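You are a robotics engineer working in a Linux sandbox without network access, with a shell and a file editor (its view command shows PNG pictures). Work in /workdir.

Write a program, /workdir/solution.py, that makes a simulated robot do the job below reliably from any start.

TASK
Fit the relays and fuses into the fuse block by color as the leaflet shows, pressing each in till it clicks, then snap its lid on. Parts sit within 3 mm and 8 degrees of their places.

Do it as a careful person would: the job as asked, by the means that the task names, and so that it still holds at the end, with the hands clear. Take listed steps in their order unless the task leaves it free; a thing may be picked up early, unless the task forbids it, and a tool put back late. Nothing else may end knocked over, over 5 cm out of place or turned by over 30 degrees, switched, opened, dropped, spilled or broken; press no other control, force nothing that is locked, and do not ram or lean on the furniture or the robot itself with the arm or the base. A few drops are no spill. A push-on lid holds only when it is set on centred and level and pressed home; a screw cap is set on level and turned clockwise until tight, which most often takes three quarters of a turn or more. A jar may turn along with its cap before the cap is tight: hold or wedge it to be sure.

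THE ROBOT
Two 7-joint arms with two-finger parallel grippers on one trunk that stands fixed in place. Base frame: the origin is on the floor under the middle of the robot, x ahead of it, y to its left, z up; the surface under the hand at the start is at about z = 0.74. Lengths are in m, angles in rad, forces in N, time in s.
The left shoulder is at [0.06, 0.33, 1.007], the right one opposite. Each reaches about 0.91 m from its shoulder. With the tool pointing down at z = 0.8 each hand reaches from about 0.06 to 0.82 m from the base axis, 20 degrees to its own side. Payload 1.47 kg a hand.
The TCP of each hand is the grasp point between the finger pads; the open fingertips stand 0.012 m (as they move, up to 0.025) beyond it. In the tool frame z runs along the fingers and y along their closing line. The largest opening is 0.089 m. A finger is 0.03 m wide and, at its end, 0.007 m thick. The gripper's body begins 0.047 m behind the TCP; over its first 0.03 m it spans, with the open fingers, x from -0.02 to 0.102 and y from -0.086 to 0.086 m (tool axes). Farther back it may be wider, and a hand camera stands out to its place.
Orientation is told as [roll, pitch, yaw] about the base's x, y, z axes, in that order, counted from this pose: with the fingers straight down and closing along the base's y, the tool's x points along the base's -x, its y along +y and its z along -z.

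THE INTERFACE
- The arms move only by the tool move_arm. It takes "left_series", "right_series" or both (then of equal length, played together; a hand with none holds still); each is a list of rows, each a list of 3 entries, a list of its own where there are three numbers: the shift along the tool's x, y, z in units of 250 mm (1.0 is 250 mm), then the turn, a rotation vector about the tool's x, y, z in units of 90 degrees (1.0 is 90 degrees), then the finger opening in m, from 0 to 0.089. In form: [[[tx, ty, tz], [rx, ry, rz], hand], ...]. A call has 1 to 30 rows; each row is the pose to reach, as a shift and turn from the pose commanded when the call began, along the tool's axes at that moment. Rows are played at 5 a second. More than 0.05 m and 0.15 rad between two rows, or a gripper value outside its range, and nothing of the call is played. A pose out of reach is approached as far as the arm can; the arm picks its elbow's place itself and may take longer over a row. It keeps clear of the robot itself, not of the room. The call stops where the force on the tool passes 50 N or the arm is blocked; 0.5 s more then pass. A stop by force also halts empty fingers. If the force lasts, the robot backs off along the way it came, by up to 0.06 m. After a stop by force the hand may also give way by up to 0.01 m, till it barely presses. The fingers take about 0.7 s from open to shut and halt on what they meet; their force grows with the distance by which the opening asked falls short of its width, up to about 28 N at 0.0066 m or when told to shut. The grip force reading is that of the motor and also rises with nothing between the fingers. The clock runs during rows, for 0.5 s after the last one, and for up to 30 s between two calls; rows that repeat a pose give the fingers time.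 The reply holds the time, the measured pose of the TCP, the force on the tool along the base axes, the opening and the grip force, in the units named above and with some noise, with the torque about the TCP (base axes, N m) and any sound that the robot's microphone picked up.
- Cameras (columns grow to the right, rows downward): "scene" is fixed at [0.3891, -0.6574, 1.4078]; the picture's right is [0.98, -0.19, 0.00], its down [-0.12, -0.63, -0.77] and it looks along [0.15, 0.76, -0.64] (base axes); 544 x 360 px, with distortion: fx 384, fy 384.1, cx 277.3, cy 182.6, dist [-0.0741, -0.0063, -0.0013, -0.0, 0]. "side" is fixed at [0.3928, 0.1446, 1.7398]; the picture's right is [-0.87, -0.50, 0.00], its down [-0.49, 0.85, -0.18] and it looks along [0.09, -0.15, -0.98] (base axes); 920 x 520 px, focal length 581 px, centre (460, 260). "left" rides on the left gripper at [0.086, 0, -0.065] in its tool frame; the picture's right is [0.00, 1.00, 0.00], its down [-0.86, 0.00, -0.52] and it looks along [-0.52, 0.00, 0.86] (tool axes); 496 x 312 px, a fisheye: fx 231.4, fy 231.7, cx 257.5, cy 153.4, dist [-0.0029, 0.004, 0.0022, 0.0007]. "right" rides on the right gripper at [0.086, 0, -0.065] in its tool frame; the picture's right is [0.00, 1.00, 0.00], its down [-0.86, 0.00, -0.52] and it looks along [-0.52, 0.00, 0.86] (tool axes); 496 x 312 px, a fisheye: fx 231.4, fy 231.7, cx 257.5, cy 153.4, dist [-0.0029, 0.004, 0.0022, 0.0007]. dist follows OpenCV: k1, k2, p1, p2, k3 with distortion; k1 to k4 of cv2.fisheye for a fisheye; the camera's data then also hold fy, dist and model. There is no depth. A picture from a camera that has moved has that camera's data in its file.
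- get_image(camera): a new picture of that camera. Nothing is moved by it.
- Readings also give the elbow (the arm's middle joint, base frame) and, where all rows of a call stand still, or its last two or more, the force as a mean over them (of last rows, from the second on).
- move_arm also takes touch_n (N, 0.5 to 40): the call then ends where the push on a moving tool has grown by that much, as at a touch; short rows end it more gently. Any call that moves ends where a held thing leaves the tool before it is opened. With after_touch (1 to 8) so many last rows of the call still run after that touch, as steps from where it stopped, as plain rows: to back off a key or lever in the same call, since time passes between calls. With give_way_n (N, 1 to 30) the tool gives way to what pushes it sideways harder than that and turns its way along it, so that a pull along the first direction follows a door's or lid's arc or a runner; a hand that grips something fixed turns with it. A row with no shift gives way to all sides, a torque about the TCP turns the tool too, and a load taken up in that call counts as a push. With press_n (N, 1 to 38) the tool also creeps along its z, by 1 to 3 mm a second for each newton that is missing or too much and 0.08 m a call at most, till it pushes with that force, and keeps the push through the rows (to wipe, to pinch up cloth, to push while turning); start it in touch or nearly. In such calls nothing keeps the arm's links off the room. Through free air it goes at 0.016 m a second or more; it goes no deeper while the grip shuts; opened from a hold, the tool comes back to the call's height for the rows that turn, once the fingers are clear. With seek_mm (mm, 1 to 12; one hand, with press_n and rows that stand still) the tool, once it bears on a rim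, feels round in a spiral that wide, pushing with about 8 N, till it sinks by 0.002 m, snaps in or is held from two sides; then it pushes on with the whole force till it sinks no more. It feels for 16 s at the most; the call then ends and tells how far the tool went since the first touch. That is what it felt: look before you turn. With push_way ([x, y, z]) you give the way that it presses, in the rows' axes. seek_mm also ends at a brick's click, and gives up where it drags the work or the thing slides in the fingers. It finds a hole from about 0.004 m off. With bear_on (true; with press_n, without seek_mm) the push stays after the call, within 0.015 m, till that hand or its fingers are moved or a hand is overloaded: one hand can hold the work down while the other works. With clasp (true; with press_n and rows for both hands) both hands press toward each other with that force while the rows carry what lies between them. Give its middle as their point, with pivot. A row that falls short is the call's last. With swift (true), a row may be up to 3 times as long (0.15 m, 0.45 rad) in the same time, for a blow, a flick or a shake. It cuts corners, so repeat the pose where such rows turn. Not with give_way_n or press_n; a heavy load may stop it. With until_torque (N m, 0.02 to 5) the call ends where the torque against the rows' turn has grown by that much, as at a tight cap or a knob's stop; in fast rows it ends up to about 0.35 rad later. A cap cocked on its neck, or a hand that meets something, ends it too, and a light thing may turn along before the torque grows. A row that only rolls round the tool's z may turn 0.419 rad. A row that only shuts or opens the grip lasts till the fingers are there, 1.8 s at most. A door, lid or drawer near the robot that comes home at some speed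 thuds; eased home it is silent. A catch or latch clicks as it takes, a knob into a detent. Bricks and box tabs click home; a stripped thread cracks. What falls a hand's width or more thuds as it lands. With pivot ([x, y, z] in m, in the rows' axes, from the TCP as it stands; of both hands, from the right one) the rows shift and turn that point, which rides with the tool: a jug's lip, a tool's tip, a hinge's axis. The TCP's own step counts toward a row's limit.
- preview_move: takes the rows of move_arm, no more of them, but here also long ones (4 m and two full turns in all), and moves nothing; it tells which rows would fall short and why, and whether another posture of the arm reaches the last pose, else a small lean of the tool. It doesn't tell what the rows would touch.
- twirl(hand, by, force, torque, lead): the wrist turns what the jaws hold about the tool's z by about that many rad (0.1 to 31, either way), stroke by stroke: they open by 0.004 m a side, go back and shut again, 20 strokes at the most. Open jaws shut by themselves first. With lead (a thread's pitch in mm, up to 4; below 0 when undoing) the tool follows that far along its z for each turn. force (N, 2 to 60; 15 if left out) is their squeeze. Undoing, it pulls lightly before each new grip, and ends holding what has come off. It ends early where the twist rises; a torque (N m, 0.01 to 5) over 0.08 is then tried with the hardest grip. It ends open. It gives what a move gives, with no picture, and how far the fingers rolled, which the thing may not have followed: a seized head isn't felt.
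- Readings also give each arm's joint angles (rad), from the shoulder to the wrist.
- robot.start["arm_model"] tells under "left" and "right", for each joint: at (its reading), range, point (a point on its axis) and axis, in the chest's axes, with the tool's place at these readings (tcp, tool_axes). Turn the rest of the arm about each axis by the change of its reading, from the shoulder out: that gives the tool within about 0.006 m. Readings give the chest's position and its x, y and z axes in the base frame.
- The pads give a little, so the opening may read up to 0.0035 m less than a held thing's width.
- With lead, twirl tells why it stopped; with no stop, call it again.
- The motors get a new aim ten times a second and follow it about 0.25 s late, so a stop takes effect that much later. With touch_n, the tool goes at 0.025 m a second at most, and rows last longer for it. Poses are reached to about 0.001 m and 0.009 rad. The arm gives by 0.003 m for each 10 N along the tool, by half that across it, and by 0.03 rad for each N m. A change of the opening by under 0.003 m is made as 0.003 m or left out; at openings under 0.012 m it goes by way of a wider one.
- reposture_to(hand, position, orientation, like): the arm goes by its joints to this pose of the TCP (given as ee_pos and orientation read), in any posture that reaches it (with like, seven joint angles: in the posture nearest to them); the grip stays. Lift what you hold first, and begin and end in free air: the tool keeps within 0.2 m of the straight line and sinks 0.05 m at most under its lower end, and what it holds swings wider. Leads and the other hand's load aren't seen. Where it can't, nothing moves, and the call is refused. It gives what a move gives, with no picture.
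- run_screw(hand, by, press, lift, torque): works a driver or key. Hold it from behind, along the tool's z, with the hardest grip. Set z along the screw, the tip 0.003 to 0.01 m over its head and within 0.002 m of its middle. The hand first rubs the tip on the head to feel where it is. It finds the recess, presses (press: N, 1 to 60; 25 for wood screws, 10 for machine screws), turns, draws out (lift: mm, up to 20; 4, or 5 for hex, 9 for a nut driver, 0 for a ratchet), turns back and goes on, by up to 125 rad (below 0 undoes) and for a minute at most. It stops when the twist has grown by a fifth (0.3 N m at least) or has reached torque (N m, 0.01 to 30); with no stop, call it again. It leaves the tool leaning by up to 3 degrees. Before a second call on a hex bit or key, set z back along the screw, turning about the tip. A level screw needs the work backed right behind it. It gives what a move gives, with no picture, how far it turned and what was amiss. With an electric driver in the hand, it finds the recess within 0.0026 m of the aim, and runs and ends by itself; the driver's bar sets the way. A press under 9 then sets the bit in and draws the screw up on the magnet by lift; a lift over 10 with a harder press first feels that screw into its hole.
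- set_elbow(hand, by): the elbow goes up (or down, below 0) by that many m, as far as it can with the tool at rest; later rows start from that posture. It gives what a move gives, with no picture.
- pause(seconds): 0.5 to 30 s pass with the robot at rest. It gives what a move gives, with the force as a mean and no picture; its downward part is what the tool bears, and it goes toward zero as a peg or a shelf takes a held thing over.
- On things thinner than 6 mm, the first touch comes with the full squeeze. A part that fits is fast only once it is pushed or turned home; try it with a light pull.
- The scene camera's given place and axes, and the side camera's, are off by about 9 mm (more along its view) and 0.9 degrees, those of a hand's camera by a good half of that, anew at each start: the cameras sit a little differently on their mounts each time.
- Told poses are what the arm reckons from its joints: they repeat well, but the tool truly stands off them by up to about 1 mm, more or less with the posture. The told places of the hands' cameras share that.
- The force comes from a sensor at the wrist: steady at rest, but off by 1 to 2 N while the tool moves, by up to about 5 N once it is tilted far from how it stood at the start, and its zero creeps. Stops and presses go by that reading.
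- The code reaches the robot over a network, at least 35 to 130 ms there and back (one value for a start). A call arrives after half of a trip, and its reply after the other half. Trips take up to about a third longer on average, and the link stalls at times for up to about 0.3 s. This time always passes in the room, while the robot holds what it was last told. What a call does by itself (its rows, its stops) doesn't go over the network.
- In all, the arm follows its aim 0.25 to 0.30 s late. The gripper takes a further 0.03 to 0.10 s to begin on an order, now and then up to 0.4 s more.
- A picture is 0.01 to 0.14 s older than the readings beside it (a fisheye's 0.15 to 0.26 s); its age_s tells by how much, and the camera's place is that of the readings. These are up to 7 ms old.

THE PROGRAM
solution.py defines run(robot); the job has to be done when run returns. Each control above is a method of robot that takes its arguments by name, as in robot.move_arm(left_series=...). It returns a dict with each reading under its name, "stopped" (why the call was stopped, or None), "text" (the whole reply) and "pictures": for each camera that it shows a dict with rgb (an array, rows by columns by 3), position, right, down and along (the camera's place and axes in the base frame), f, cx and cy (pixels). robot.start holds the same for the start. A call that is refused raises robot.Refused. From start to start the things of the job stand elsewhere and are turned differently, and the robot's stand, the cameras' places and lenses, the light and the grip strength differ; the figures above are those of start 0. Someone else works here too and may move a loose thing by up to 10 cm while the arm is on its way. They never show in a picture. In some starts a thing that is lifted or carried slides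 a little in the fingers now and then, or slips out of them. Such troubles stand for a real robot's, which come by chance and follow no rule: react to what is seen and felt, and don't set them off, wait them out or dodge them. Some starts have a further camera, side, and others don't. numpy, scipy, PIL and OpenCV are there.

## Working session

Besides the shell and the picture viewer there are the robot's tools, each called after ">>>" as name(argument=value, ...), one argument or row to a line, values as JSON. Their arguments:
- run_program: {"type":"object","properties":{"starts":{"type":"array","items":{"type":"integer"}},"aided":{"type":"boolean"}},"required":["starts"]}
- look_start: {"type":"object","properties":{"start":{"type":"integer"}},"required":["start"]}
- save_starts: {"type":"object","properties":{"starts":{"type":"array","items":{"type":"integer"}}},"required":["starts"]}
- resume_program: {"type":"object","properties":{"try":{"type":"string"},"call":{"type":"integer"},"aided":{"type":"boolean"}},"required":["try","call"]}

Start 0 reads:
t: 0.0
left_ee_pos: [0.4337, 0.2373, 1.0001]
left_orientation: [0.0, -0.002, 0.002]
left_wrist_force: [0.0, 0.0, 0.0]
left_ft_torque: [0.0, 0.0, 0.0]
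left_finger_gap: 0.0888
left_grasp_force: 0.1
left_joint angles: [0.576, -0.319, -0.297, 2.255, -0.099, 1.194, -2.81]
left_elbow: [0.031, 0.367, 1.3011]
right_ee_pos: [0.4367, -0.1551, 1.0707]
right_orientation: [0.002, -0.001, -0.002]
right_wrist_force: [0.0, 0.0, 0.0]
right_ft_torque: [0.0, 0.0, 0.0]
right_finger_gap: 0.0888
right_grasp_force: 0.0
right_joint angles: [1.496, -0.379, -0.881, 1.965, -0.291, 1.428, -2.447]
right_elbow: [0.0951, -0.4099, 1.292]
chest position: [-0.0001, -0.0002, 1.0071]
chest axes: [[1.0, 0.0004, 0.0], [-0.0004, 1.0, 0.0], [0.0, 0.0, 1.0]]
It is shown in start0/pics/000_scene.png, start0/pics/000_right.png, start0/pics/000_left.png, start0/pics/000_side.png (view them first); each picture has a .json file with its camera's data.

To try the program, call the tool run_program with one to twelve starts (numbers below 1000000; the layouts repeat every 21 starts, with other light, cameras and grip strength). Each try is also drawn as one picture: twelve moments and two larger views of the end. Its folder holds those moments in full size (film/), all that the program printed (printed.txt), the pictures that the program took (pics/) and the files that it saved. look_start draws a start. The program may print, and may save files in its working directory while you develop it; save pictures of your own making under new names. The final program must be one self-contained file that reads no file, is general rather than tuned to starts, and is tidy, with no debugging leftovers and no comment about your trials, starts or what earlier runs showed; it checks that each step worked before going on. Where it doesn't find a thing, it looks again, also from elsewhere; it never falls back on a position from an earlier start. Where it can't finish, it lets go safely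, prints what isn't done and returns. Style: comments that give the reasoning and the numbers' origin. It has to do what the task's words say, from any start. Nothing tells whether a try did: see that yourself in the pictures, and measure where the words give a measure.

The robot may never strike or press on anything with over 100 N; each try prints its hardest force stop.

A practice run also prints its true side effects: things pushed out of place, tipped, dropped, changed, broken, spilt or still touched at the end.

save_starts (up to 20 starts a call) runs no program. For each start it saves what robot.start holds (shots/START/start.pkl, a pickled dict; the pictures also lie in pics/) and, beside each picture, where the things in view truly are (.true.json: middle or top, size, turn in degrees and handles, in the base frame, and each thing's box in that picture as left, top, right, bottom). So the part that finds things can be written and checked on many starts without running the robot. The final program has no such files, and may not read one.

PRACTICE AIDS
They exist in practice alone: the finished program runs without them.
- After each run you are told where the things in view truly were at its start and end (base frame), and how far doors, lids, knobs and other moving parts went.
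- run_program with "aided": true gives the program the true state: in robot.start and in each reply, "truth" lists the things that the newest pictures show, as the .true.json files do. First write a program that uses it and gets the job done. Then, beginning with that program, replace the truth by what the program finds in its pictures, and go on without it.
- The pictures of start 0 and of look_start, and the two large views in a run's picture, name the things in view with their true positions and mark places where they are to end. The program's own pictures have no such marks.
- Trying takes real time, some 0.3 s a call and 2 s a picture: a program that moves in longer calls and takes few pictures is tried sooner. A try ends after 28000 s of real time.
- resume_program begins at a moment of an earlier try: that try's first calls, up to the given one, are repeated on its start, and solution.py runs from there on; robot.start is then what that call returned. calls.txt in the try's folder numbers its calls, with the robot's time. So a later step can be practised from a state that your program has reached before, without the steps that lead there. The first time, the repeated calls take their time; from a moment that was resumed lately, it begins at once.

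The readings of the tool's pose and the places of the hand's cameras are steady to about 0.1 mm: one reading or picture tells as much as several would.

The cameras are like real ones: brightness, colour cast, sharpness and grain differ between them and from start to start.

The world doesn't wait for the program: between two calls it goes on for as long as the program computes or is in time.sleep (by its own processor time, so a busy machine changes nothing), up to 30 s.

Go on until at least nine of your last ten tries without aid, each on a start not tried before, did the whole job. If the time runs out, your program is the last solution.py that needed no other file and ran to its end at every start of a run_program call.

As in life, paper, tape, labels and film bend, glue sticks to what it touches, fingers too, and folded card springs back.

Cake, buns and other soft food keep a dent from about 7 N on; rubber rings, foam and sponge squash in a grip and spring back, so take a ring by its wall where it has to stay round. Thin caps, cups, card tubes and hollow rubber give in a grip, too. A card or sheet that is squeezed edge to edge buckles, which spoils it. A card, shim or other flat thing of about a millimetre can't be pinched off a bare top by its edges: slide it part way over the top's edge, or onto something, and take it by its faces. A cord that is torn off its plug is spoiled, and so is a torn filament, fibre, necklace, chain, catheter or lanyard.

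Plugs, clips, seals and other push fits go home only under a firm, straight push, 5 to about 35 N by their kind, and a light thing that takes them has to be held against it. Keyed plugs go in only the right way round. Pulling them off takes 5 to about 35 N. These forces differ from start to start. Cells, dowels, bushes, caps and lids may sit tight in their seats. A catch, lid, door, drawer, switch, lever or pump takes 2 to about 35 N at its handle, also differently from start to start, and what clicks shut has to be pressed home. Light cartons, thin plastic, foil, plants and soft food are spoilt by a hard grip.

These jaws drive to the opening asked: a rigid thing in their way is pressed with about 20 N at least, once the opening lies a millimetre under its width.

```bash
cd /workdir; ls -laR . | head -50; nproc; free -g; python3 -c "import cv2, numpy, scipy; print(cv2.__version__, numpy.__version__, scipy.__version__)"; for f in start0/pics/*.json; do echo $f; cat $f; echo; done
```

```text
.:
total 16
drwxr-xr-x  4 agent agent 4096 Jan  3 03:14 .
drwxr-xr-x 22 root  root  4096 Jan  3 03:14 ..
drwxr-xr-x  2 agent agent 4096 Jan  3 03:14 pics
drwxr-xr-x  3 agent agent 4096 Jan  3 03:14 start0

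./pics:
total 8
drwxr-xr-x 2 agent agent 4096 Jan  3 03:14 .
drwxr-xr-x 4 agent agent 4096 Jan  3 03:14 ..

./start0:
total 12
drwxr-xr-x 3 agent agent 4096 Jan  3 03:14 .
drwxr-xr-x 4 agent agent 4096 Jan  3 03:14 ..
drwxr-xr-x 2 agent agent 4096 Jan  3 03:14 pics

./start0/pics:
total 1632
drwxr-xr-x 2 agent agent   4096 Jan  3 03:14 .
drwxr-xr-x 3 agent agent   4096 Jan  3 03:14 ..
-rw-r--r-- 1 agent agent    268 Jan  1  1970 000_left.json
-rw-r--r-- 1 agent agent 272185 Jan  1  1970 000_left.png
-rw-r--r-- 1 agent agent    270 Jan  1  1970 000_right.json
-rw-r--r-- 1 agent agent 252804 Jan  1  1970 000_right.png
-rw-r--r-- 1 agent agent    275 Jan  1  1970 000_scene.json
-rw-r--r-- 1 agent agent 299969 Jan  1  1970 000_scene.png
-rw-r--r-- 1 agent agent    198 Jan  1  1970 000_side.json
-rw-r--r-- 1 agent agent 812541 Jan  1  1970 000_side.png
2
               total        used        free      shared  buff/cache   available
Mem:               3           0           3           0           0           3
Swap:              0           0           0
4.12.0 2.3.5 1.16.1
start0/pics/000_left.json
{"position": [0.3484, 0.2366, 1.0648], "right": [-0.0021, 1.0, 0.0011], "down": [0.8546, 0.0012, 0.5192], "along": [0.5192, 0.002, -0.8546], "f": 231.4, "cx": 257.5, "cy": 153.4, "fy": 231.7, "dist": [-0.0029, 0.004, 0.0022, 0.0007], "model": "fisheye", "age_s": 0.22}
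start0/pics/000_right.json
{"position": [0.3494, -0.156, 1.1352], "right": [0.0011, 1.0, 0.0035], "down": [0.8548, -0.0028, 0.5189], "along": [0.5189, 0.0024, -0.8548], "f": 231.4, "cx": 257.5, "cy": 153.4, "fy": 231.7, "dist": [-0.0029, 0.004, 0.0022, 0.0007], "model": "fisheye", "age_s": 0.174}
start0/pics/000_scene.json
{"position": [0.3891, -0.6574, 1.4078], "right": [0.9816, -0.191, 0.0], "down": [-0.1216, -0.6251, -0.771], "along": [0.1473, 0.7569, -0.6368], "f": 384.0, "cx": 277.3, "cy": 182.6, "fy": 384.1, "dist": [-0.0741, -0.0063, -0.0013, -0.0, 0], "model": "radial", "age_s": 0.088}
start0/pics/000_side.json
{"position": [0.3928, 0.1446, 1.7398], "right": [-0.8662, -0.4996, 0.0], "down": [-0.4916, 0.8523, -0.1784], "along": [0.0891, -0.1545, -0.984], "f": 580.6, "cx": 460.0, "cy": 260.0, "age_s": 0.082}
```

View /workdir/start0/pics/000_scene.png

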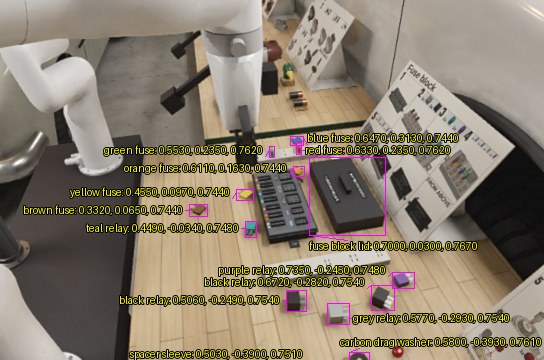

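View /workdir/start0/pics/000_side.png

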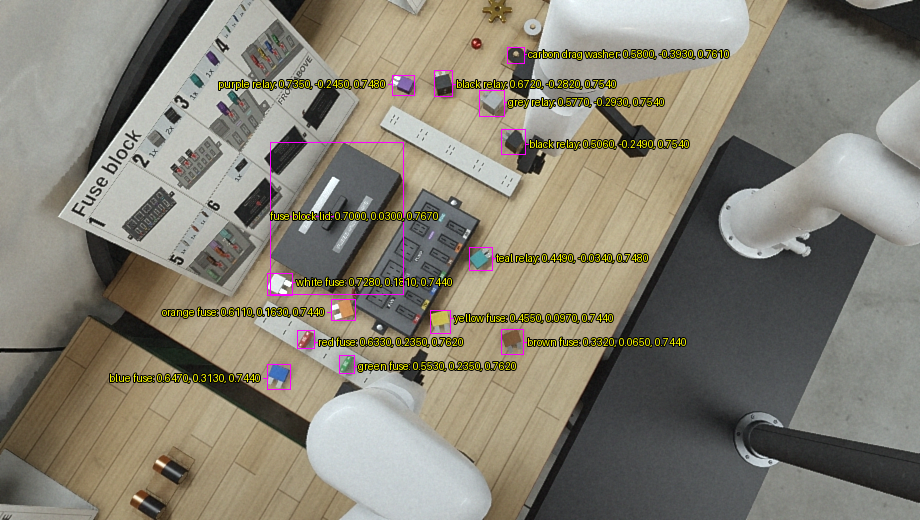

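View /workdir/start0/pics/000_left.png

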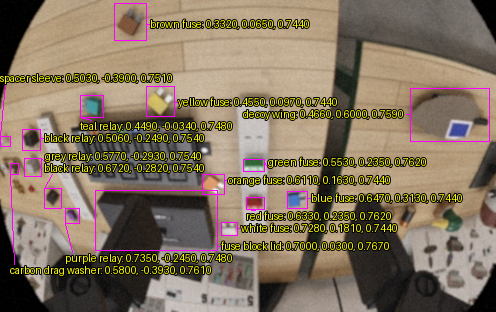

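View /workdir/start0/pics/000_right.png

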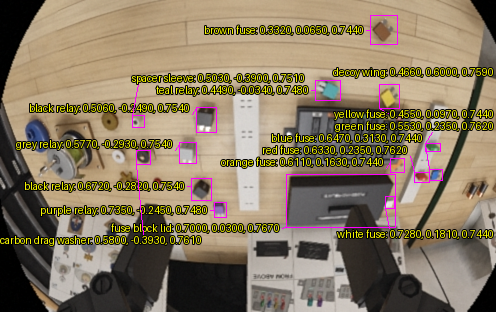

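>>> save_starts(
  starts=[0,1,2,3,4,5,6,7,8,9,10,11,12,13,14,15,16,17,18,19],
)

```text
shots/0: start.pkl, pics/000_scene.true.json, pics/000_right.true.json, pics/000_left.true.json, pics/000_side.true.json
shots/1: start.pkl, pics/000_scene.true.json, pics/000_right.true.json, pics/000_left.true.json, pics/000_side.true.json
shots/2: start.pkl, pics/000_scene.true.json, pics/000_right.true.json, pics/000_left.true.json, pics/000_side.true.json
shots/3: start.pkl, pics/000_scene.true.json, pics/000_right.true.json, pics/000_left.true.json, pics/000_side.true.json
shots/4: start.pkl, pics/000_scene.true.json, pics/000_right.true.json, pics/000_left.true.json, pics/000_side.true.json
shots/5: start.pkl, pics/000_scene.true.json, pics/000_right.true.json, pics/000_left.true.json, pics/000_side.true.json
shots/6: start.pkl, pics/000_scene.true.json, pics/000_right.true.json, pics/000_left.true.json, pics/000_side.true.json
shots/7: start.pkl, pics/000_scene.true.json, pics/000_right.true.json, pics/000_left.true.json, pics/000_side.true.json
shots/8: start.pkl, pics/000_scene.true.json, pics/000_right.true.json, pics/000_left.true.json, pics/000_side.true.json
shots/9: start.pkl, pics/000_scene.true.json, pics/000_right.true.json, pics/000_left.true.json, pics/000_side.true.json
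shots/10: start.pkl, pics/000_scene.true.json, pics/000_right.true.json, pics/000_left.true.json, pics/000_side.true.json
shots/11: start.pkl, pics/000_scene.true.json, pics/000_right.true.json, pics/000_left.true.json, pics/000_side.true.json
shots/12: start.pkl, pics/000_scene.true.json, pics/000_right.true.json, pics/000_left.true.json, pics/000_side.true.json
shots/13: start.pkl, pics/000_scene.true.json, pics/000_right.true.json, pics/000_left.true.json, pics/000_side.true.json
shots/14: start.pkl, pics/000_scene.true.json, pics/000_right.true.json, pics/000_left.true.json, pics/000_side.true.json
shots/15: start.pkl, pics/000_scene.true.json, pics/000_right.true.json, pics/000_left.true.json, pics/000_side.true.json
shots/16: start.pkl, pics/000_scene.true.json, pics/000_right.true.json, pics/000_left.true.json, pics/000_side.true.json
shots/17: start.pkl, pics/000_scene.true.json, pics/000_right.true.json, pics/000_left.true.json, pics/000_side.true.json
shots/18: start.pkl, pics/000_scene.true.json, pics/000_right.true.json, pics/000_left.true.json, pics/000_side.true.json
shots/19: start.pkl, pics/000_scene.true.json, pics/000_right.true.json, pics/000_left.true.json, pics/000_side.true.json
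```

>>> save_starts(
  starts=[20,21,22,23,24,25,26,27,28,29,30,31,32,33,34,35,36,37,38,39],
)

```text
shots/20: start.pkl, pics/000_scene.true.json, pics/000_right.true.json, pics/000_left.true.json, pics/000_side.true.json
shots/21: start.pkl, pics/000_scene.true.json, pics/000_right.true.json, pics/000_left.true.json, pics/000_side.true.json
shots/22: start.pkl, pics/000_scene.true.json, pics/000_right.true.json, pics/000_left.true.json, pics/000_side.true.json
shots/23: start.pkl, pics/000_scene.true.json, pics/000_right.true.json, pics/000_left.true.json, pics/000_side.true.json
shots/24: start.pkl, pics/000_scene.true.json, pics/000_right.true.json, pics/000_left.true.json, pics/000_side.true.json
shots/25: start.pkl, pics/000_scene.true.json, pics/000_right.true.json, pics/000_left.true.json, pics/000_side.true.json
shots/26: start.pkl, pics/000_scene.true.json, pics/000_right.true.json, pics/000_left.true.json, pics/000_side.true.json
shots/27: start.pkl, pics/000_scene.true.json, pics/000_right.true.json, pics/000_left.true.json, pics/000_side.true.json
shots/28: start.pkl, pics/000_scene.true.json, pics/000_right.true.json, pics/000_left.true.json, pics/000_side.true.json
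shots/29: start.pkl, pics/000_scene.true.json, pics/000_right.true.json, pics/000_left.true.json, pics/000_side.true.json
shots/30: start.pkl, pics/000_scene.true.json, pics/000_right.true.json, pics/000_left.true.json, pics/000_side.true.json
shots/31: start.pkl, pics/000_scene.true.json, pics/000_right.true.json, pics/000_left.true.json, pics/000_side.true.json
shots/32: start.pkl, pics/000_scene.true.json, pics/000_right.true.json, pics/000_left.true.json, pics/000_side.true.json
shots/33: start.pkl, pics/000_scene.true.json, pics/000_right.true.json, pics/000_left.true.json, pics/000_side.true.json
shots/34: start.pkl, pics/000_scene.true.json, pics/000_right.true.json, pics/000_left.true.json, pics/000_side.true.json
shots/35: start.pkl, pics/000_scene.true.json, pics/000_right.true.json, pics/000_left.true.json, pics/000_side.true.json
shots/36: start.pkl, pics/000_scene.true.json, pics/000_right.true.json, pics/000_left.true.json, pics/000_side.true.json
shots/37: start.pkl, pics/000_scene.true.json, pics/000_right.true.json, pics/000_left.true.json, pics/000_side.true.json
shots/38: start.pkl, pics/000_scene.true.json, pics/000_right.true.json, pics/000_left.true.json, pics/000_side.true.json
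shots/39: start.pkl, pics/000_scene.true.json, pics/000_right.true.json, pics/000_left.true.json, pics/000_side.true.json
```

```bash
cd /workdir; ls shots/0 shots/0/pics; cat shots/0/pics/000_side.true.json; echo; python3 -c "
import pickle
d=pickle.load(open('shots/0/start.pkl','rb'))
for k,v in d.items():
    if k=='pictures':
        for c,p in v.items(): print(c,{a:(b.shape if a=='rgb' else b) for a,b in p.items()})
    else: print(k,':',v)
"
```

```text
shots/0:
pics
start.pkl

shots/0/pics:
000_left.json
000_left.png
000_left.true.json
000_right.json
000_right.png
000_right.true.json
000_scene.json
000_scene.png
000_scene.true.json
000_side.json
000_side.png
000_side.true.json
{"time_s": 0.0, "things": [{"name": "red fuse", "centre": [0.633, 0.235, 0.762], "size": [0.009, 0.029, 0.034], "yaw": 0.0, "tilt": 0, "foot_top_z": [0.745, 0.779], "box": [297, 330, 314, 348]}, {"name": "yellow fuse", "centre": [0.455, 0.097, 0.744], "size": [0.009, 0.029, 0.034], "yaw": 133.0, "tilt": 90, "foot_top_z": [0.74, 0.749], "box": [430, 310, 450, 333]}, {"name": "blue fuse", "centre": [0.647, 0.313, 0.744], "size": [0.009, 0.029, 0.034], "yaw": 99.0, "tilt": 90, "foot_top_z": [0.74, 0.749], "box": [267, 364, 290, 389]}, {"name": "green fuse", "centre": [0.553, 0.235, 0.762], "size": [0.009, 0.029, 0.034], "yaw": 0.0, "tilt": 0, "foot_top_z": [0.745, 0.779], "box": [339, 355, 354, 373]}, {"name": "brown fuse", "centre": [0.332, 0.065, 0.744], "size": [0.009, 0.029, 0.034], "yaw": 141.0, "tilt": 90, "foot_top_z": [0.74, 0.749], "box": [501, 329, 523, 354]}, {"name": "orange fuse", "centre": [0.611, 0.163, 0.744], "size": [0.009, 0.029, 0.034], "yaw": 48.0, "tilt": 90, "foot_top_z": [0.74, 0.749], "box": [331, 299, 355, 320]}, {"name": "white fuse", "centre": [0.728, 0.181, 0.744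], "size": [0.009, 0.029, 0.034], "yaw": -176.0, "tilt": 90, "foot_top_z": [0.74, 0.749], "box": [267, 273, 292, 295]}, {"name": "black relay", "centre": [0.672, -0.282, 0.754], "size": [0.028, 0.028, 0.037], "yaw": -45.0, "tilt": 90, "foot_top_z": [0.74, 0.768], "box": [434, 70, 452, 96]}, {"name": "grey relay", "centre": [0.577, -0.293, 0.754], "size": [0.028, 0.028, 0.037], "yaw": -8.0, "tilt": 90, "foot_top_z": [0.74, 0.768], "box": [479, 90, 504, 116]}, {"name": "black relay", "centre": [0.506, -0.249, 0.754], "size": [0.028, 0.028, 0.037], "yaw": -10.0, "tilt": 90, "foot_top_z": [0.74, 0.768], "box": [501, 129, 525, 154]}, {"name": "purple relay", "centre": [0.735, -0.245, 0.748], "size": [0.016, 0.023, 0.037], "yaw": 6.0, "tilt": 90, "foot_top_z": [0.74, 0.755], "box": [392, 75, 414, 95]}, {"name": "teal relay", "centre": [0.449, -0.034, 0.748], "size": [0.016, 0.023, 0.037], "yaw": -111.0, "tilt": 90, "foot_top_z": [0.74, 0.755], "box": [469, 247, 492, 270]}, {"name": "fuse block lid", "centre": [0.7, 0.03, 0.767], "size": [0.236, 0.116, 0.055], "yaw": -90.0, "tilt": 0, "foot_top_z": [0.74, 0.795], "box": [270, 142, 403, 294]}, {"name": "spacer sleeve", "centre": [0.503, -0.39, 0.751], "size": [0.016, 0.016, 0.022], "yaw": -90.0, "tilt": 0, "foot_top_z": [0.74, 0.762]}, {"name": "carbon drag washer", "centre": [0.58, -0.393, 0.761], "size": [0.031, 0.031, 0.002], "yaw": -90.0, "tilt": 0, "foot_top_z": [0.76, 0.762], "box": [507, 47, 524, 63]}, {"name": "decoy wing", "centre": [0.466, 0.6, 0.759], "size": [0.084, 0.016, 0.22], "yaw": -180.0, "tilt": 90, "foot_top_z": [0.751, 0.767]}]}
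stopped : None
text : t: 0.0
left_ee_pos: [0.4337, 0.2373, 1.0001]
left_orientation: [0.0, -0.002, 0.002]
left_wrist_force: [0.0, 0.0, 0.0]
left_ft_torque: [0.0, 0.0, 0.0]
left_finger_gap: 0.0888
left_grasp_force: 0.1
left_joint angles: [0.576, -0.319, -0.297, 2.255, -0.099, 1.194, -2.81]
left_elbow: [0.031, 0.367, 1.3011]
right_ee_pos: [0.4367, -0.1551, 1.0707]
right_orientation: [0.002, -0.001, -0.002]
right_wrist_force: [0.0, 0.0, 0.0]
right_ft_torque: [0.0, 0.0, 0.0]
right_finger_gap: 0.0888
right_grasp_force: 0.0
right_joint angles: [1.496, -0.379, -0.881, 1.965, -0.291, 1.428, -2.447]
right_elbow: [0.0951, -0.4099, 1.292]
chest position: [-0.0001, -0.0002, 1.0071]
chest axes: [[1.0, 0.0004, 0.0], [-0.0004, 1.0, 0.0], [0.0, 0.0, 1.0]]
t : 0.0
left_ee_pos : [0.4337, 0.2373, 1.0001]
left_orientation : [0.0, -0.002, 0.002]
left_wrist_force : [0.0, 0.0, 0.0]
left_ft_torque : [0.0, 0.0, 0.0]
left_finger_gap : 0.0888
left_grasp_force : 0.1
left_joint angles : [0.576, -0.319, -0.297, 2.255, -0.099, 1.194, -2.81]
left_elbow : [0.031, 0.367, 1.3011]
right_ee_pos : [0.4367, -0.1551, 1.0707]
right_orientation : [0.002, -0.001, -0.002]
right_wrist_force : [0.0, 0.0, 0.0]
right_ft_torque : [0.0, 0.0, 0.0]
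right_finger_gap : 0.0888
right_grasp_force : 0.0
right_joint angles : [1.496, -0.379, -0.881, 1.965, -0.291, 1.428, -2.447]
right_elbow : [0.0951, -0.4099, 1.292]
chest position : [-0.0001, -0.0002, 1.0071]
chest axes : [[1.0, 0.0004, 0.0], [-0.0004, 1.0, 0.0], [0.0, 0.0, 1.0]]
scene {'position': array([ 0.3891, -0.6574,  1.4078]), 'right': array([ 0.9816, -0.191 ,  0.    ]), 'down': array([-0.1216, -0.6251, -0.771 ]), 'along': array([ 0.1473,  0.7569, -0.6368]), 'f': 384.0, 'cx': 277.3, 'cy': 182.6, 'fy': 384.1, 'dist': array([-0.0741, -0.0063, -0.0013, -0.    ,  0.    ]), 'model': 'radial', 'age_s': 0.088, 'rgb': (360, 544, 3)}
right {'position': array([ 0.3494, -0.156 ,  1.1352]), 'right': array([0.0011, 1.    , 0.0035]), 'down': array([ 0.8548, -0.0028,  0.5189]), 'along': array([ 0.5189,  0.0024, -0.8548]), 'f': 231.4, 'cx': 257.5, 'cy': 153.4, 'fy': 231.7, 'dist': array([-0.0029,  0.004 ,  0.0022,  0.0007]), 'model': 'fisheye', 'age_s': 0.174, 'rgb': (312, 496, 3)}
left {'position': array([0.3484, 0.2366, 1.0648]), 'right': array([-0.0021,  1.    ,  0.0011]), 'down': array([0.8546, 0.0012, 0.5192]), 'along': array([ 0.5192,  0.002 , -0.8546]), 'f': 231.4, 'cx': 257.5, 'cy': 153.4, 'fy': 231.7, 'dist': array([-0.0029,  0.004 ,  0.0022,  0.0007]), 'model': 'fisheye', 'age_s': 0.22, 'rgb': (312, 496, 3)}
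side {'position': array([0.3928, 0.1446, 1.7398]), 'right': array([-0.8662, -0.4996,  0.    ]), 'down': array([-0.4916,  0.8523, -0.1784]), 'along': array([ 0.0891, -0.1545, -0.984 ]), 'f': 580.6, 'cx': 460.0, 'cy': 260.0, 'age_s': 0.082, 'rgb': (520, 920, 3)}
arm_model : {'left': {'at': [0.57648, -0.32027, -0.29706, 2.25584, -0.09913, 1.19293, -2.8105], 'range': [[-3.05433, 3.05433], [-2.02458, 2.05949], [-3.05433, 3.05433], [-0.05236, 3.15905], [-3.05433, 3.05433], [-1.65806, 3.10669], [-3.05433, 3.05433]], 'point': [[0.06, 0.33, 0.0], [0.06, 0.33, 0.0], [-0.0173, 0.3803, 0.2781], [0.031, 0.3672, 0.2939], [0.3616, 0.262, 0.2398], [0.3616, 0.262, 0.2398], [0.4337, 0.2373, 0.1429]], 'axis': [[0.0, 0.0, -1.0], [0.545, 0.8384, 0.0], [0.2639, -0.1716, -0.9492], [0.2881, 0.9531, -0.0922], [-0.8799, 0.3015, 0.3674], [0.3242, 0.946, -0.0001], [-0.0016, 0.0006, 1.0]], 'slides': [False, False, False, False, False, False, False], 'tcp': [0.4339, 0.2372, -0.0069], 'tool_axes': [[-1.0, -0.0009, -0.0016], [-0.0009, 1.0, -0.0006], [0.0016, -0.0006, -1.0]]}, 'right': {'at': [1.49662, -0.37926, -0.88226, 1.96507, -0.29217, 1.42855, -2.44678], 'range': [[-3.05433, 3.05433], [-2.02458, 2.05949], [-3.05433, 3.05433], [-0.05236, 3.15905], [-3.05433, 3.05433], [-1.65806, 3.10669], [-3.05433, 3.05433]], 'point': [[0.06, -0.33, 0.0], [0.06, -0.33, 0.0], [0.052, -0.4382, 0.2722], [0.0947, -0.4103, 0.2845], [0.3779, -0.2042, 0.3102], [0.3779, -0.2042, 0.3102], [0.4365, -0.1555, 0.2134]], 'axis': [[0.0, 0.0, 1.0], [-0.9972, 0.0741, 0.0], [-0.0274, -0.3692, 0.929], [-0.5805, 0.7624, 0.2858], [0.7619, 0.6325, -0.1396], [-0.6387, 0.7695, 0.0007], [0.0013, 0.0019, -1.0]], 'slides': [False, False, False, False, False, False, False], 'tcp': [0.4367, -0.1552, 0.0636], 'tool_axes': [[-1.0, 0.0021, -0.0012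], [0.0021, 1.0, 0.0019], [0.0013, 0.0019, -1.0]]}}
```

View /workdir/shots/0/pics/000_side.png

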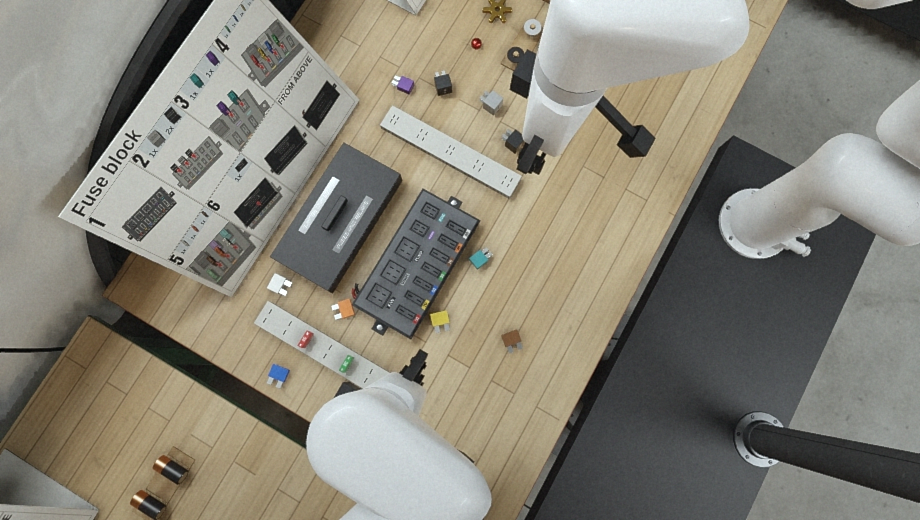

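```bash
cd /workdir; mkdir -p dev view; cat > dev/montage.py <<'E'
import cv2, numpy as np, sys, os
def mont(files, cols, out, scale=1.0, crop=None, labels=None):
    ims=[]
    for i,f in enumerate(files):
        im=cv2.imread(f) if isinstance(f,str) else f
        if im is None: continue
        if crop: im=im[crop[1]:crop[3],crop[0]:crop[2]]
        im=cv2.resize(im,None,fx=scale,fy=scale,interpolation=cv2.INTER_CUBIC if scale>1 else cv2.INTER_AREA)
        cv2.putText(im,labels[i] if labels else (f[-30:] if isinstance(f,str) else str(i)),(3,14),0,0.45,(0,255,255),1)
        ims.append(im)
    H=max(i.shape[0] for i in ims);W=max(i.shape[1] for i in ims)
    rows=(len(ims)+cols-1)//cols
    o=np.zeros((rows*H,cols*W,3),np.uint8)
    for k,im in enumerate(ims):
        o[(k//cols)*H:(k//cols)*H+im.shape[0],(k%cols)*W:(k%cols)*W+im.shape[1]]=im
    cv2.imwrite(out,o)
E
python3 -c "
import sys; sys.path.insert(0,'dev')
from montage import *
mont(['shots/0/pics/000_side.png'],1,'view/a.png',3,(50,0,540,400))
mont(['shots/%d/pics/000_scene.png'%i for i in range(12)],3,'view/b.png',1)
mont(['shots/%d/pics/000_scene.png'%i for i in range(12,24)],3,'view/c.png',1)
"
python3 - <<'E'
import json,glob,pickle
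for s in range(0,22):
    d=pickle.load(open(f'/workdir/shots/{s}/start.pkl','rb'))
    th={}
    for f in glob.glob(f'/workdir/shots/{s}/pics/*.true.json'):
        for t in json.load(open(f))['things']: th[(t['name'],tuple(t['centre']))]=t
    print('==',s,list(d['pictures']),d['left_ee_pos'],d['right_ee_pos'])
    print('; '.join(f"{t['name']} {t['centre']} y{t['yaw']:.0f} t{t['tilt']}" for k,t in sorted(th.items()) if 'fuse' in t['name'] or 'relay' in t['name']) if s<6 else '; '.join(f"{t['name'].replace(' fuse','F').replace(' relay','R')}{'^' if t['tilt']<45 else ''}" for k,t in sorted(th.items()) if 'fuse' in t['name'] or 'relay' in t['name']))
E
```

```text
== 0 ['scene', 'right', 'left', 'side'] [0.4337, 0.2373, 1.0001] [0.4367, -0.1551, 1.0707]
black relay [0.506, -0.249, 0.754] y-10 t90; black relay [0.672, -0.282, 0.754] y-45 t90; blue fuse [0.647, 0.313, 0.744] y99 t90; brown fuse [0.332, 0.065, 0.744] y141 t90; fuse block lid [0.7, 0.03, 0.767] y-90 t0; green fuse [0.553, 0.235, 0.762] y0 t0; grey relay [0.577, -0.293, 0.754] y-8 t90; orange fuse [0.611, 0.163, 0.744] y48 t90; purple relay [0.735, -0.245, 0.748] y6 t90; red fuse [0.633, 0.235, 0.762] y0 t0; teal relay [0.449, -0.034, 0.748] y-111 t90; white fuse [0.728, 0.181, 0.744] y-176 t90; yellow fuse [0.455, 0.097, 0.744] y133 t90
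== 1 ['scene', 'right', 'left', 'side'] [0.4009, 0.2313, 1.0985] [0.3834, -0.08, 1.0691]
black relay [0.343, -0.165, 0.754] y43 t90; black relay [0.611, -0.275, 0.754] y87 t90; blue fuse [0.755, 0.189, 0.744] y65 t90; brown fuse [0.312, 0.131, 0.744] y-169 t90; fuse block lid [0.7, 0.03, 0.767] y-90 t0; green fuse [0.524, 0.164, 0.748] y151 t103; grey relay [0.47, -0.249, 0.754] y-162 t90; orange fuse [0.613, 0.127, 0.744] y-62 t90; purple relay [0.757, -0.263, 0.748] y2 t90; red fuse [0.697, 0.195, 0.744] y168 t90; teal relay [0.633, -0.211, 0.748] y6 t90; white fuse [0.639, 0.187, 0.744] y-102 t90; yellow fuse [0.404, 0.098, 0.744] y19 t90
== 2 ['scene', 'right', 'left', 'side'] [0.4071, 0.2205, 1.08] [0.4228, -0.1879, 1.0413]
black relay [0.413, -0.175, 0.754] y-85 t90; black relay [0.622, -0.174, 0.754] y130 t90; blue fuse [0.775, 0.206, 0.744] y141 t90; brown fuse [0.319, 0.049, 0.744] y-61 t90; fuse block lid [0.7, -0.02, 0.767] y-90 t0; green fuse [0.533, 0.136, 0.744] y-98 t90; grey relay [0.482, -0.295, 0.754] y172 t90; orange fuse [0.594, 0.119, 0.744] y-141 t90; purple relay [0.727, -0.166, 0.748] y-64 t90; red fuse [0.617, 0.141, 0.744] y133 t90; teal relay [0.472, -0.173, 0.748] y146 t90; white fuse [0.726, 0.142, 0.744] y175 t90; yellow fuse [0.412, 0.053, 0.744] y-37 t90
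== 3 ['scene', 'right', 'left', 'side'] [0.3606, 0.1529, 1.0972] [0.4417, -0.1376, 1.0441]
black relay [0.369, -0.234, 0.754] y75 t90; black relay [0.597, -0.357, 0.754] y-100 t90; blue fuse [0.727, 0.082, 0.744] y8 t90; brown fuse [0.425, -0.085, 0.744] y-41 t90; fuse block lid [0.68, -0.08, 0.767] y-85 t0; green fuse [0.486, 0.091, 0.744] y171 t90; grey relay [0.568, -0.233, 0.754] y-43 t90; orange fuse [0.604, 0.082, 0.744] y-134 t90; purple relay [0.665, -0.351, 0.748] y-29 t90; red fuse [0.52, 0.206, 0.744] y139 t90; teal relay [0.654, -0.238, 0.748] y-2 t90; white fuse [0.676, 0.179, 0.744] y-79 t90; yellow fuse [0.341, 0.034, 0.744] y-171 t90
== 4 ['scene', 'right', 'left', 'side'] [0.484, 0.3788, 1.069] [0.4492, -0.1115, 1.0253]
black relay [0.418, -0.216, 0.754] y34 t90; black relay [0.666, -0.22, 0.754] y160 t90; blue fuse [0.744, 0.226, 0.744] y82 t90; brown fuse [0.403, 0.133, 0.744] y100 t90; fuse block lid [0.698, 0.048, 0.767] y-88 t0; green fuse [0.544, 0.16, 0.751] y99 t90; grey relay [0.614, -0.29, 0.754] y-126 t90; orange fuse [0.596, 0.179, 0.744] y50 t90; purple relay [0.809, -0.228, 0.748] y-82 t90; red fuse [0.63, 0.291, 0.744] y102 t90; teal relay [0.683, -0.107, 0.748] y-7 t90; white fuse [0.707, 0.295, 0.744] y82 t90; yellow fuse [0.373, 0.077, 0.744] y13 t90
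== 5 ['scene', 'right', 'left', 'side'] [0.4174, 0.1999, 1.0216] [0.6041, -0.2359, 0.9899]
black relay [0.396, -0.11, 0.754] y23 t90; black relay [0.651, -0.275, 0.764] y0 t0; blue fuse [0.756, 0.093, 0.744] y-132 t90; brown fuse [0.409, 0.169, 0.744] y162 t90; fuse block leaflet [0.885, -0.07, 0.873] y-90 t0; fuse block lid [0.669, -0.063, 0.767] y-90 t0; green fuse [0.447, -0.04, 0.744] y35 t90; grey relay [0.535, -0.275, 0.764] y0 t0; orange fuse [0.546, 0.21, 0.744] y88 t90; purple relay [0.739, -0.222, 0.748] y54 t90; red fuse [0.683, 0.201, 0.744] y137 t90; teal relay [0.599, -0.222, 0.748] y49 t90; white fuse [0.788, 0.18, 0.744] y93 t90; yellow fuse [0.404, 0.099, 0.744] y85 t90
== 6 ['scene', 'right', 'left', 'side'] [0.421, 0.1919, 1.0808] [0.4364, -0.1535, 1.0104]
blackR; blackR; blueF; brownF; fuse block lid^; greenF; greyR^; orangeF; purpleR; redF^; tealR; whiteF; yellowF
== 7 ['scene', 'right', 'left', 'side'] [0.3763, 0.1086, 1.0877] [0.416, -0.2049, 1.0496]
blackR; blackR; blueF; brownF; fuse block lid^; greenF; greyR^; orangeF; purpleR; redF; tealR; whiteF; yellowF
== 8 ['scene', 'right', 'left', 'side'] [0.4311, 0.1679, 1.0084] [0.4264, -0.1813, 1.0038]
blackR; blackR; blueF; brownF; fuse block lid^; greenF; greyR; orangeF; purpleR; redF^; tealR; whiteF; yellowF
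== 9 ['scene', 'right', 'left', 'side'] [0.4151, 0.2042, 1.064] [0.3787, -0.1014, 1.0954]
blackR; blackR; blueF; brownF; fuse block lid^; greenF; greyR; orangeF; purpleR; redF; tealR; whiteF^; yellowF
== 10 ['scene', 'right', 'left', 'side'] [0.4783, 0.3244, 1.0503] [0.3882, -0.0497, 1.0764]
blackR; blackR; blueF; brownF; fuse block lid^; greenF; greyR; orangeF^; purpleR; redF^; tealR; whiteF; yellowF
== 11 ['scene', 'right', 'left', 'side'] [0.4434, 0.2664, 1.0582] [0.3615, -0.1504, 1.0972]
blackR; blackR; blueF; brownF; fuse block lid^; greenF^; greyR; orangeF; purpleR; redF^; tealR; whiteF; yellowF
== 12 ['scene', 'right', 'left', 'side'] [0.5908, 0.251, 0.9896] [0.433, -0.1635, 1.0651]
blackR; blackR; blueF; brownF; fuse block lid^; greenF^; greyR; orangeF; purpleR; redF; tealR; whiteF; yellowF
== 13 ['scene', 'right', 'left', 'side'] [0.4103, 0.2138, 1.0422] [0.3862, -0.5622, 1.0746]
blackR; blackR; blueF; brownF; fuse block lid^; greenF; greyR; orangeF; purpleR; redF^; tealR; whiteF; yellowF^
== 14 ['scene', 'right', 'left', 'side'] [0.382, 0.2618, 1.0791] [0.449, -0.1129, 1.0185]
blackR; blackR^; blueF; brownF; fuse block lid^; greenF; greyR; orangeF; purpleR; redF; tealR; whiteF; yellowF
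== 15 ['scene', 'right', 'left', 'side'] [0.4485, 0.1143, 1.0443] [0.4251, -0.183, 1.0457]
blackR; blackR; blueF; brownF; fuse block lid^; greenF^; greyR; orangeF; purpleR; redF; tealR; whiteF; yellowF
== 16 ['scene', 'right', 'left', 'side'] [0.4028, 0.3502, 1.0671] [0.4624, -0.0177, 1.0342]
blackR; blackR^; blueF; brownF; fuse block lid^; greenF; greyR; orangeF; purpleR; redF; tealR; whiteF; yellowF
== 17 ['scene', 'right', 'left', 'side'] [0.3852, 0.2572, 1.0734] [0.4348, -0.1601, 1.0579]
blackR; blackR; blueF^; brownF; fuse block lid^; greenF^; greyR; orangeF; purpleR; redF; tealR; whiteF; yellowF
== 18 ['scene', 'right', 'left', 'side'] [0.3829, 0.2602, 1.0787] [0.4622, -0.0282, 1.0857]
blackR; blackR; blueF; brownF; fuse block lid^; greenF; greyR^; orangeF^; purpleR; redF; tealR^; whiteF; yellowF
== 19 ['scene', 'right', 'left', 'side'] [0.4773, 0.285, 1.0178] [0.431, -0.1693, 1.0693]
blackR; blackR; blueF; brownF; fuse block lid^; greenF; greyR; orangeF^; purpleR; redF; tealR; whiteF; yellowF
== 20 ['scene', 'right', 'left', 'side'] [0.4178, 0.1998, 1.0906] [0.364, -0.1449, 1.094]
blackR; blackR; blueF; brownF; fuse block lid^; greenF; greyR^; orangeF; purpleR; redF; tealR; whiteF; yellowF
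== 21 ['scene', 'right', 'left', 'side'] [0.4496, 0.2889, 1.0008] [0.437, -0.1525, 1.0041]
blackR; blackR; blueF; brownF; fuse block lid^; greenF^; greyR; orangeF; purpleR; redF^; tealR; whiteF; yellowF
```

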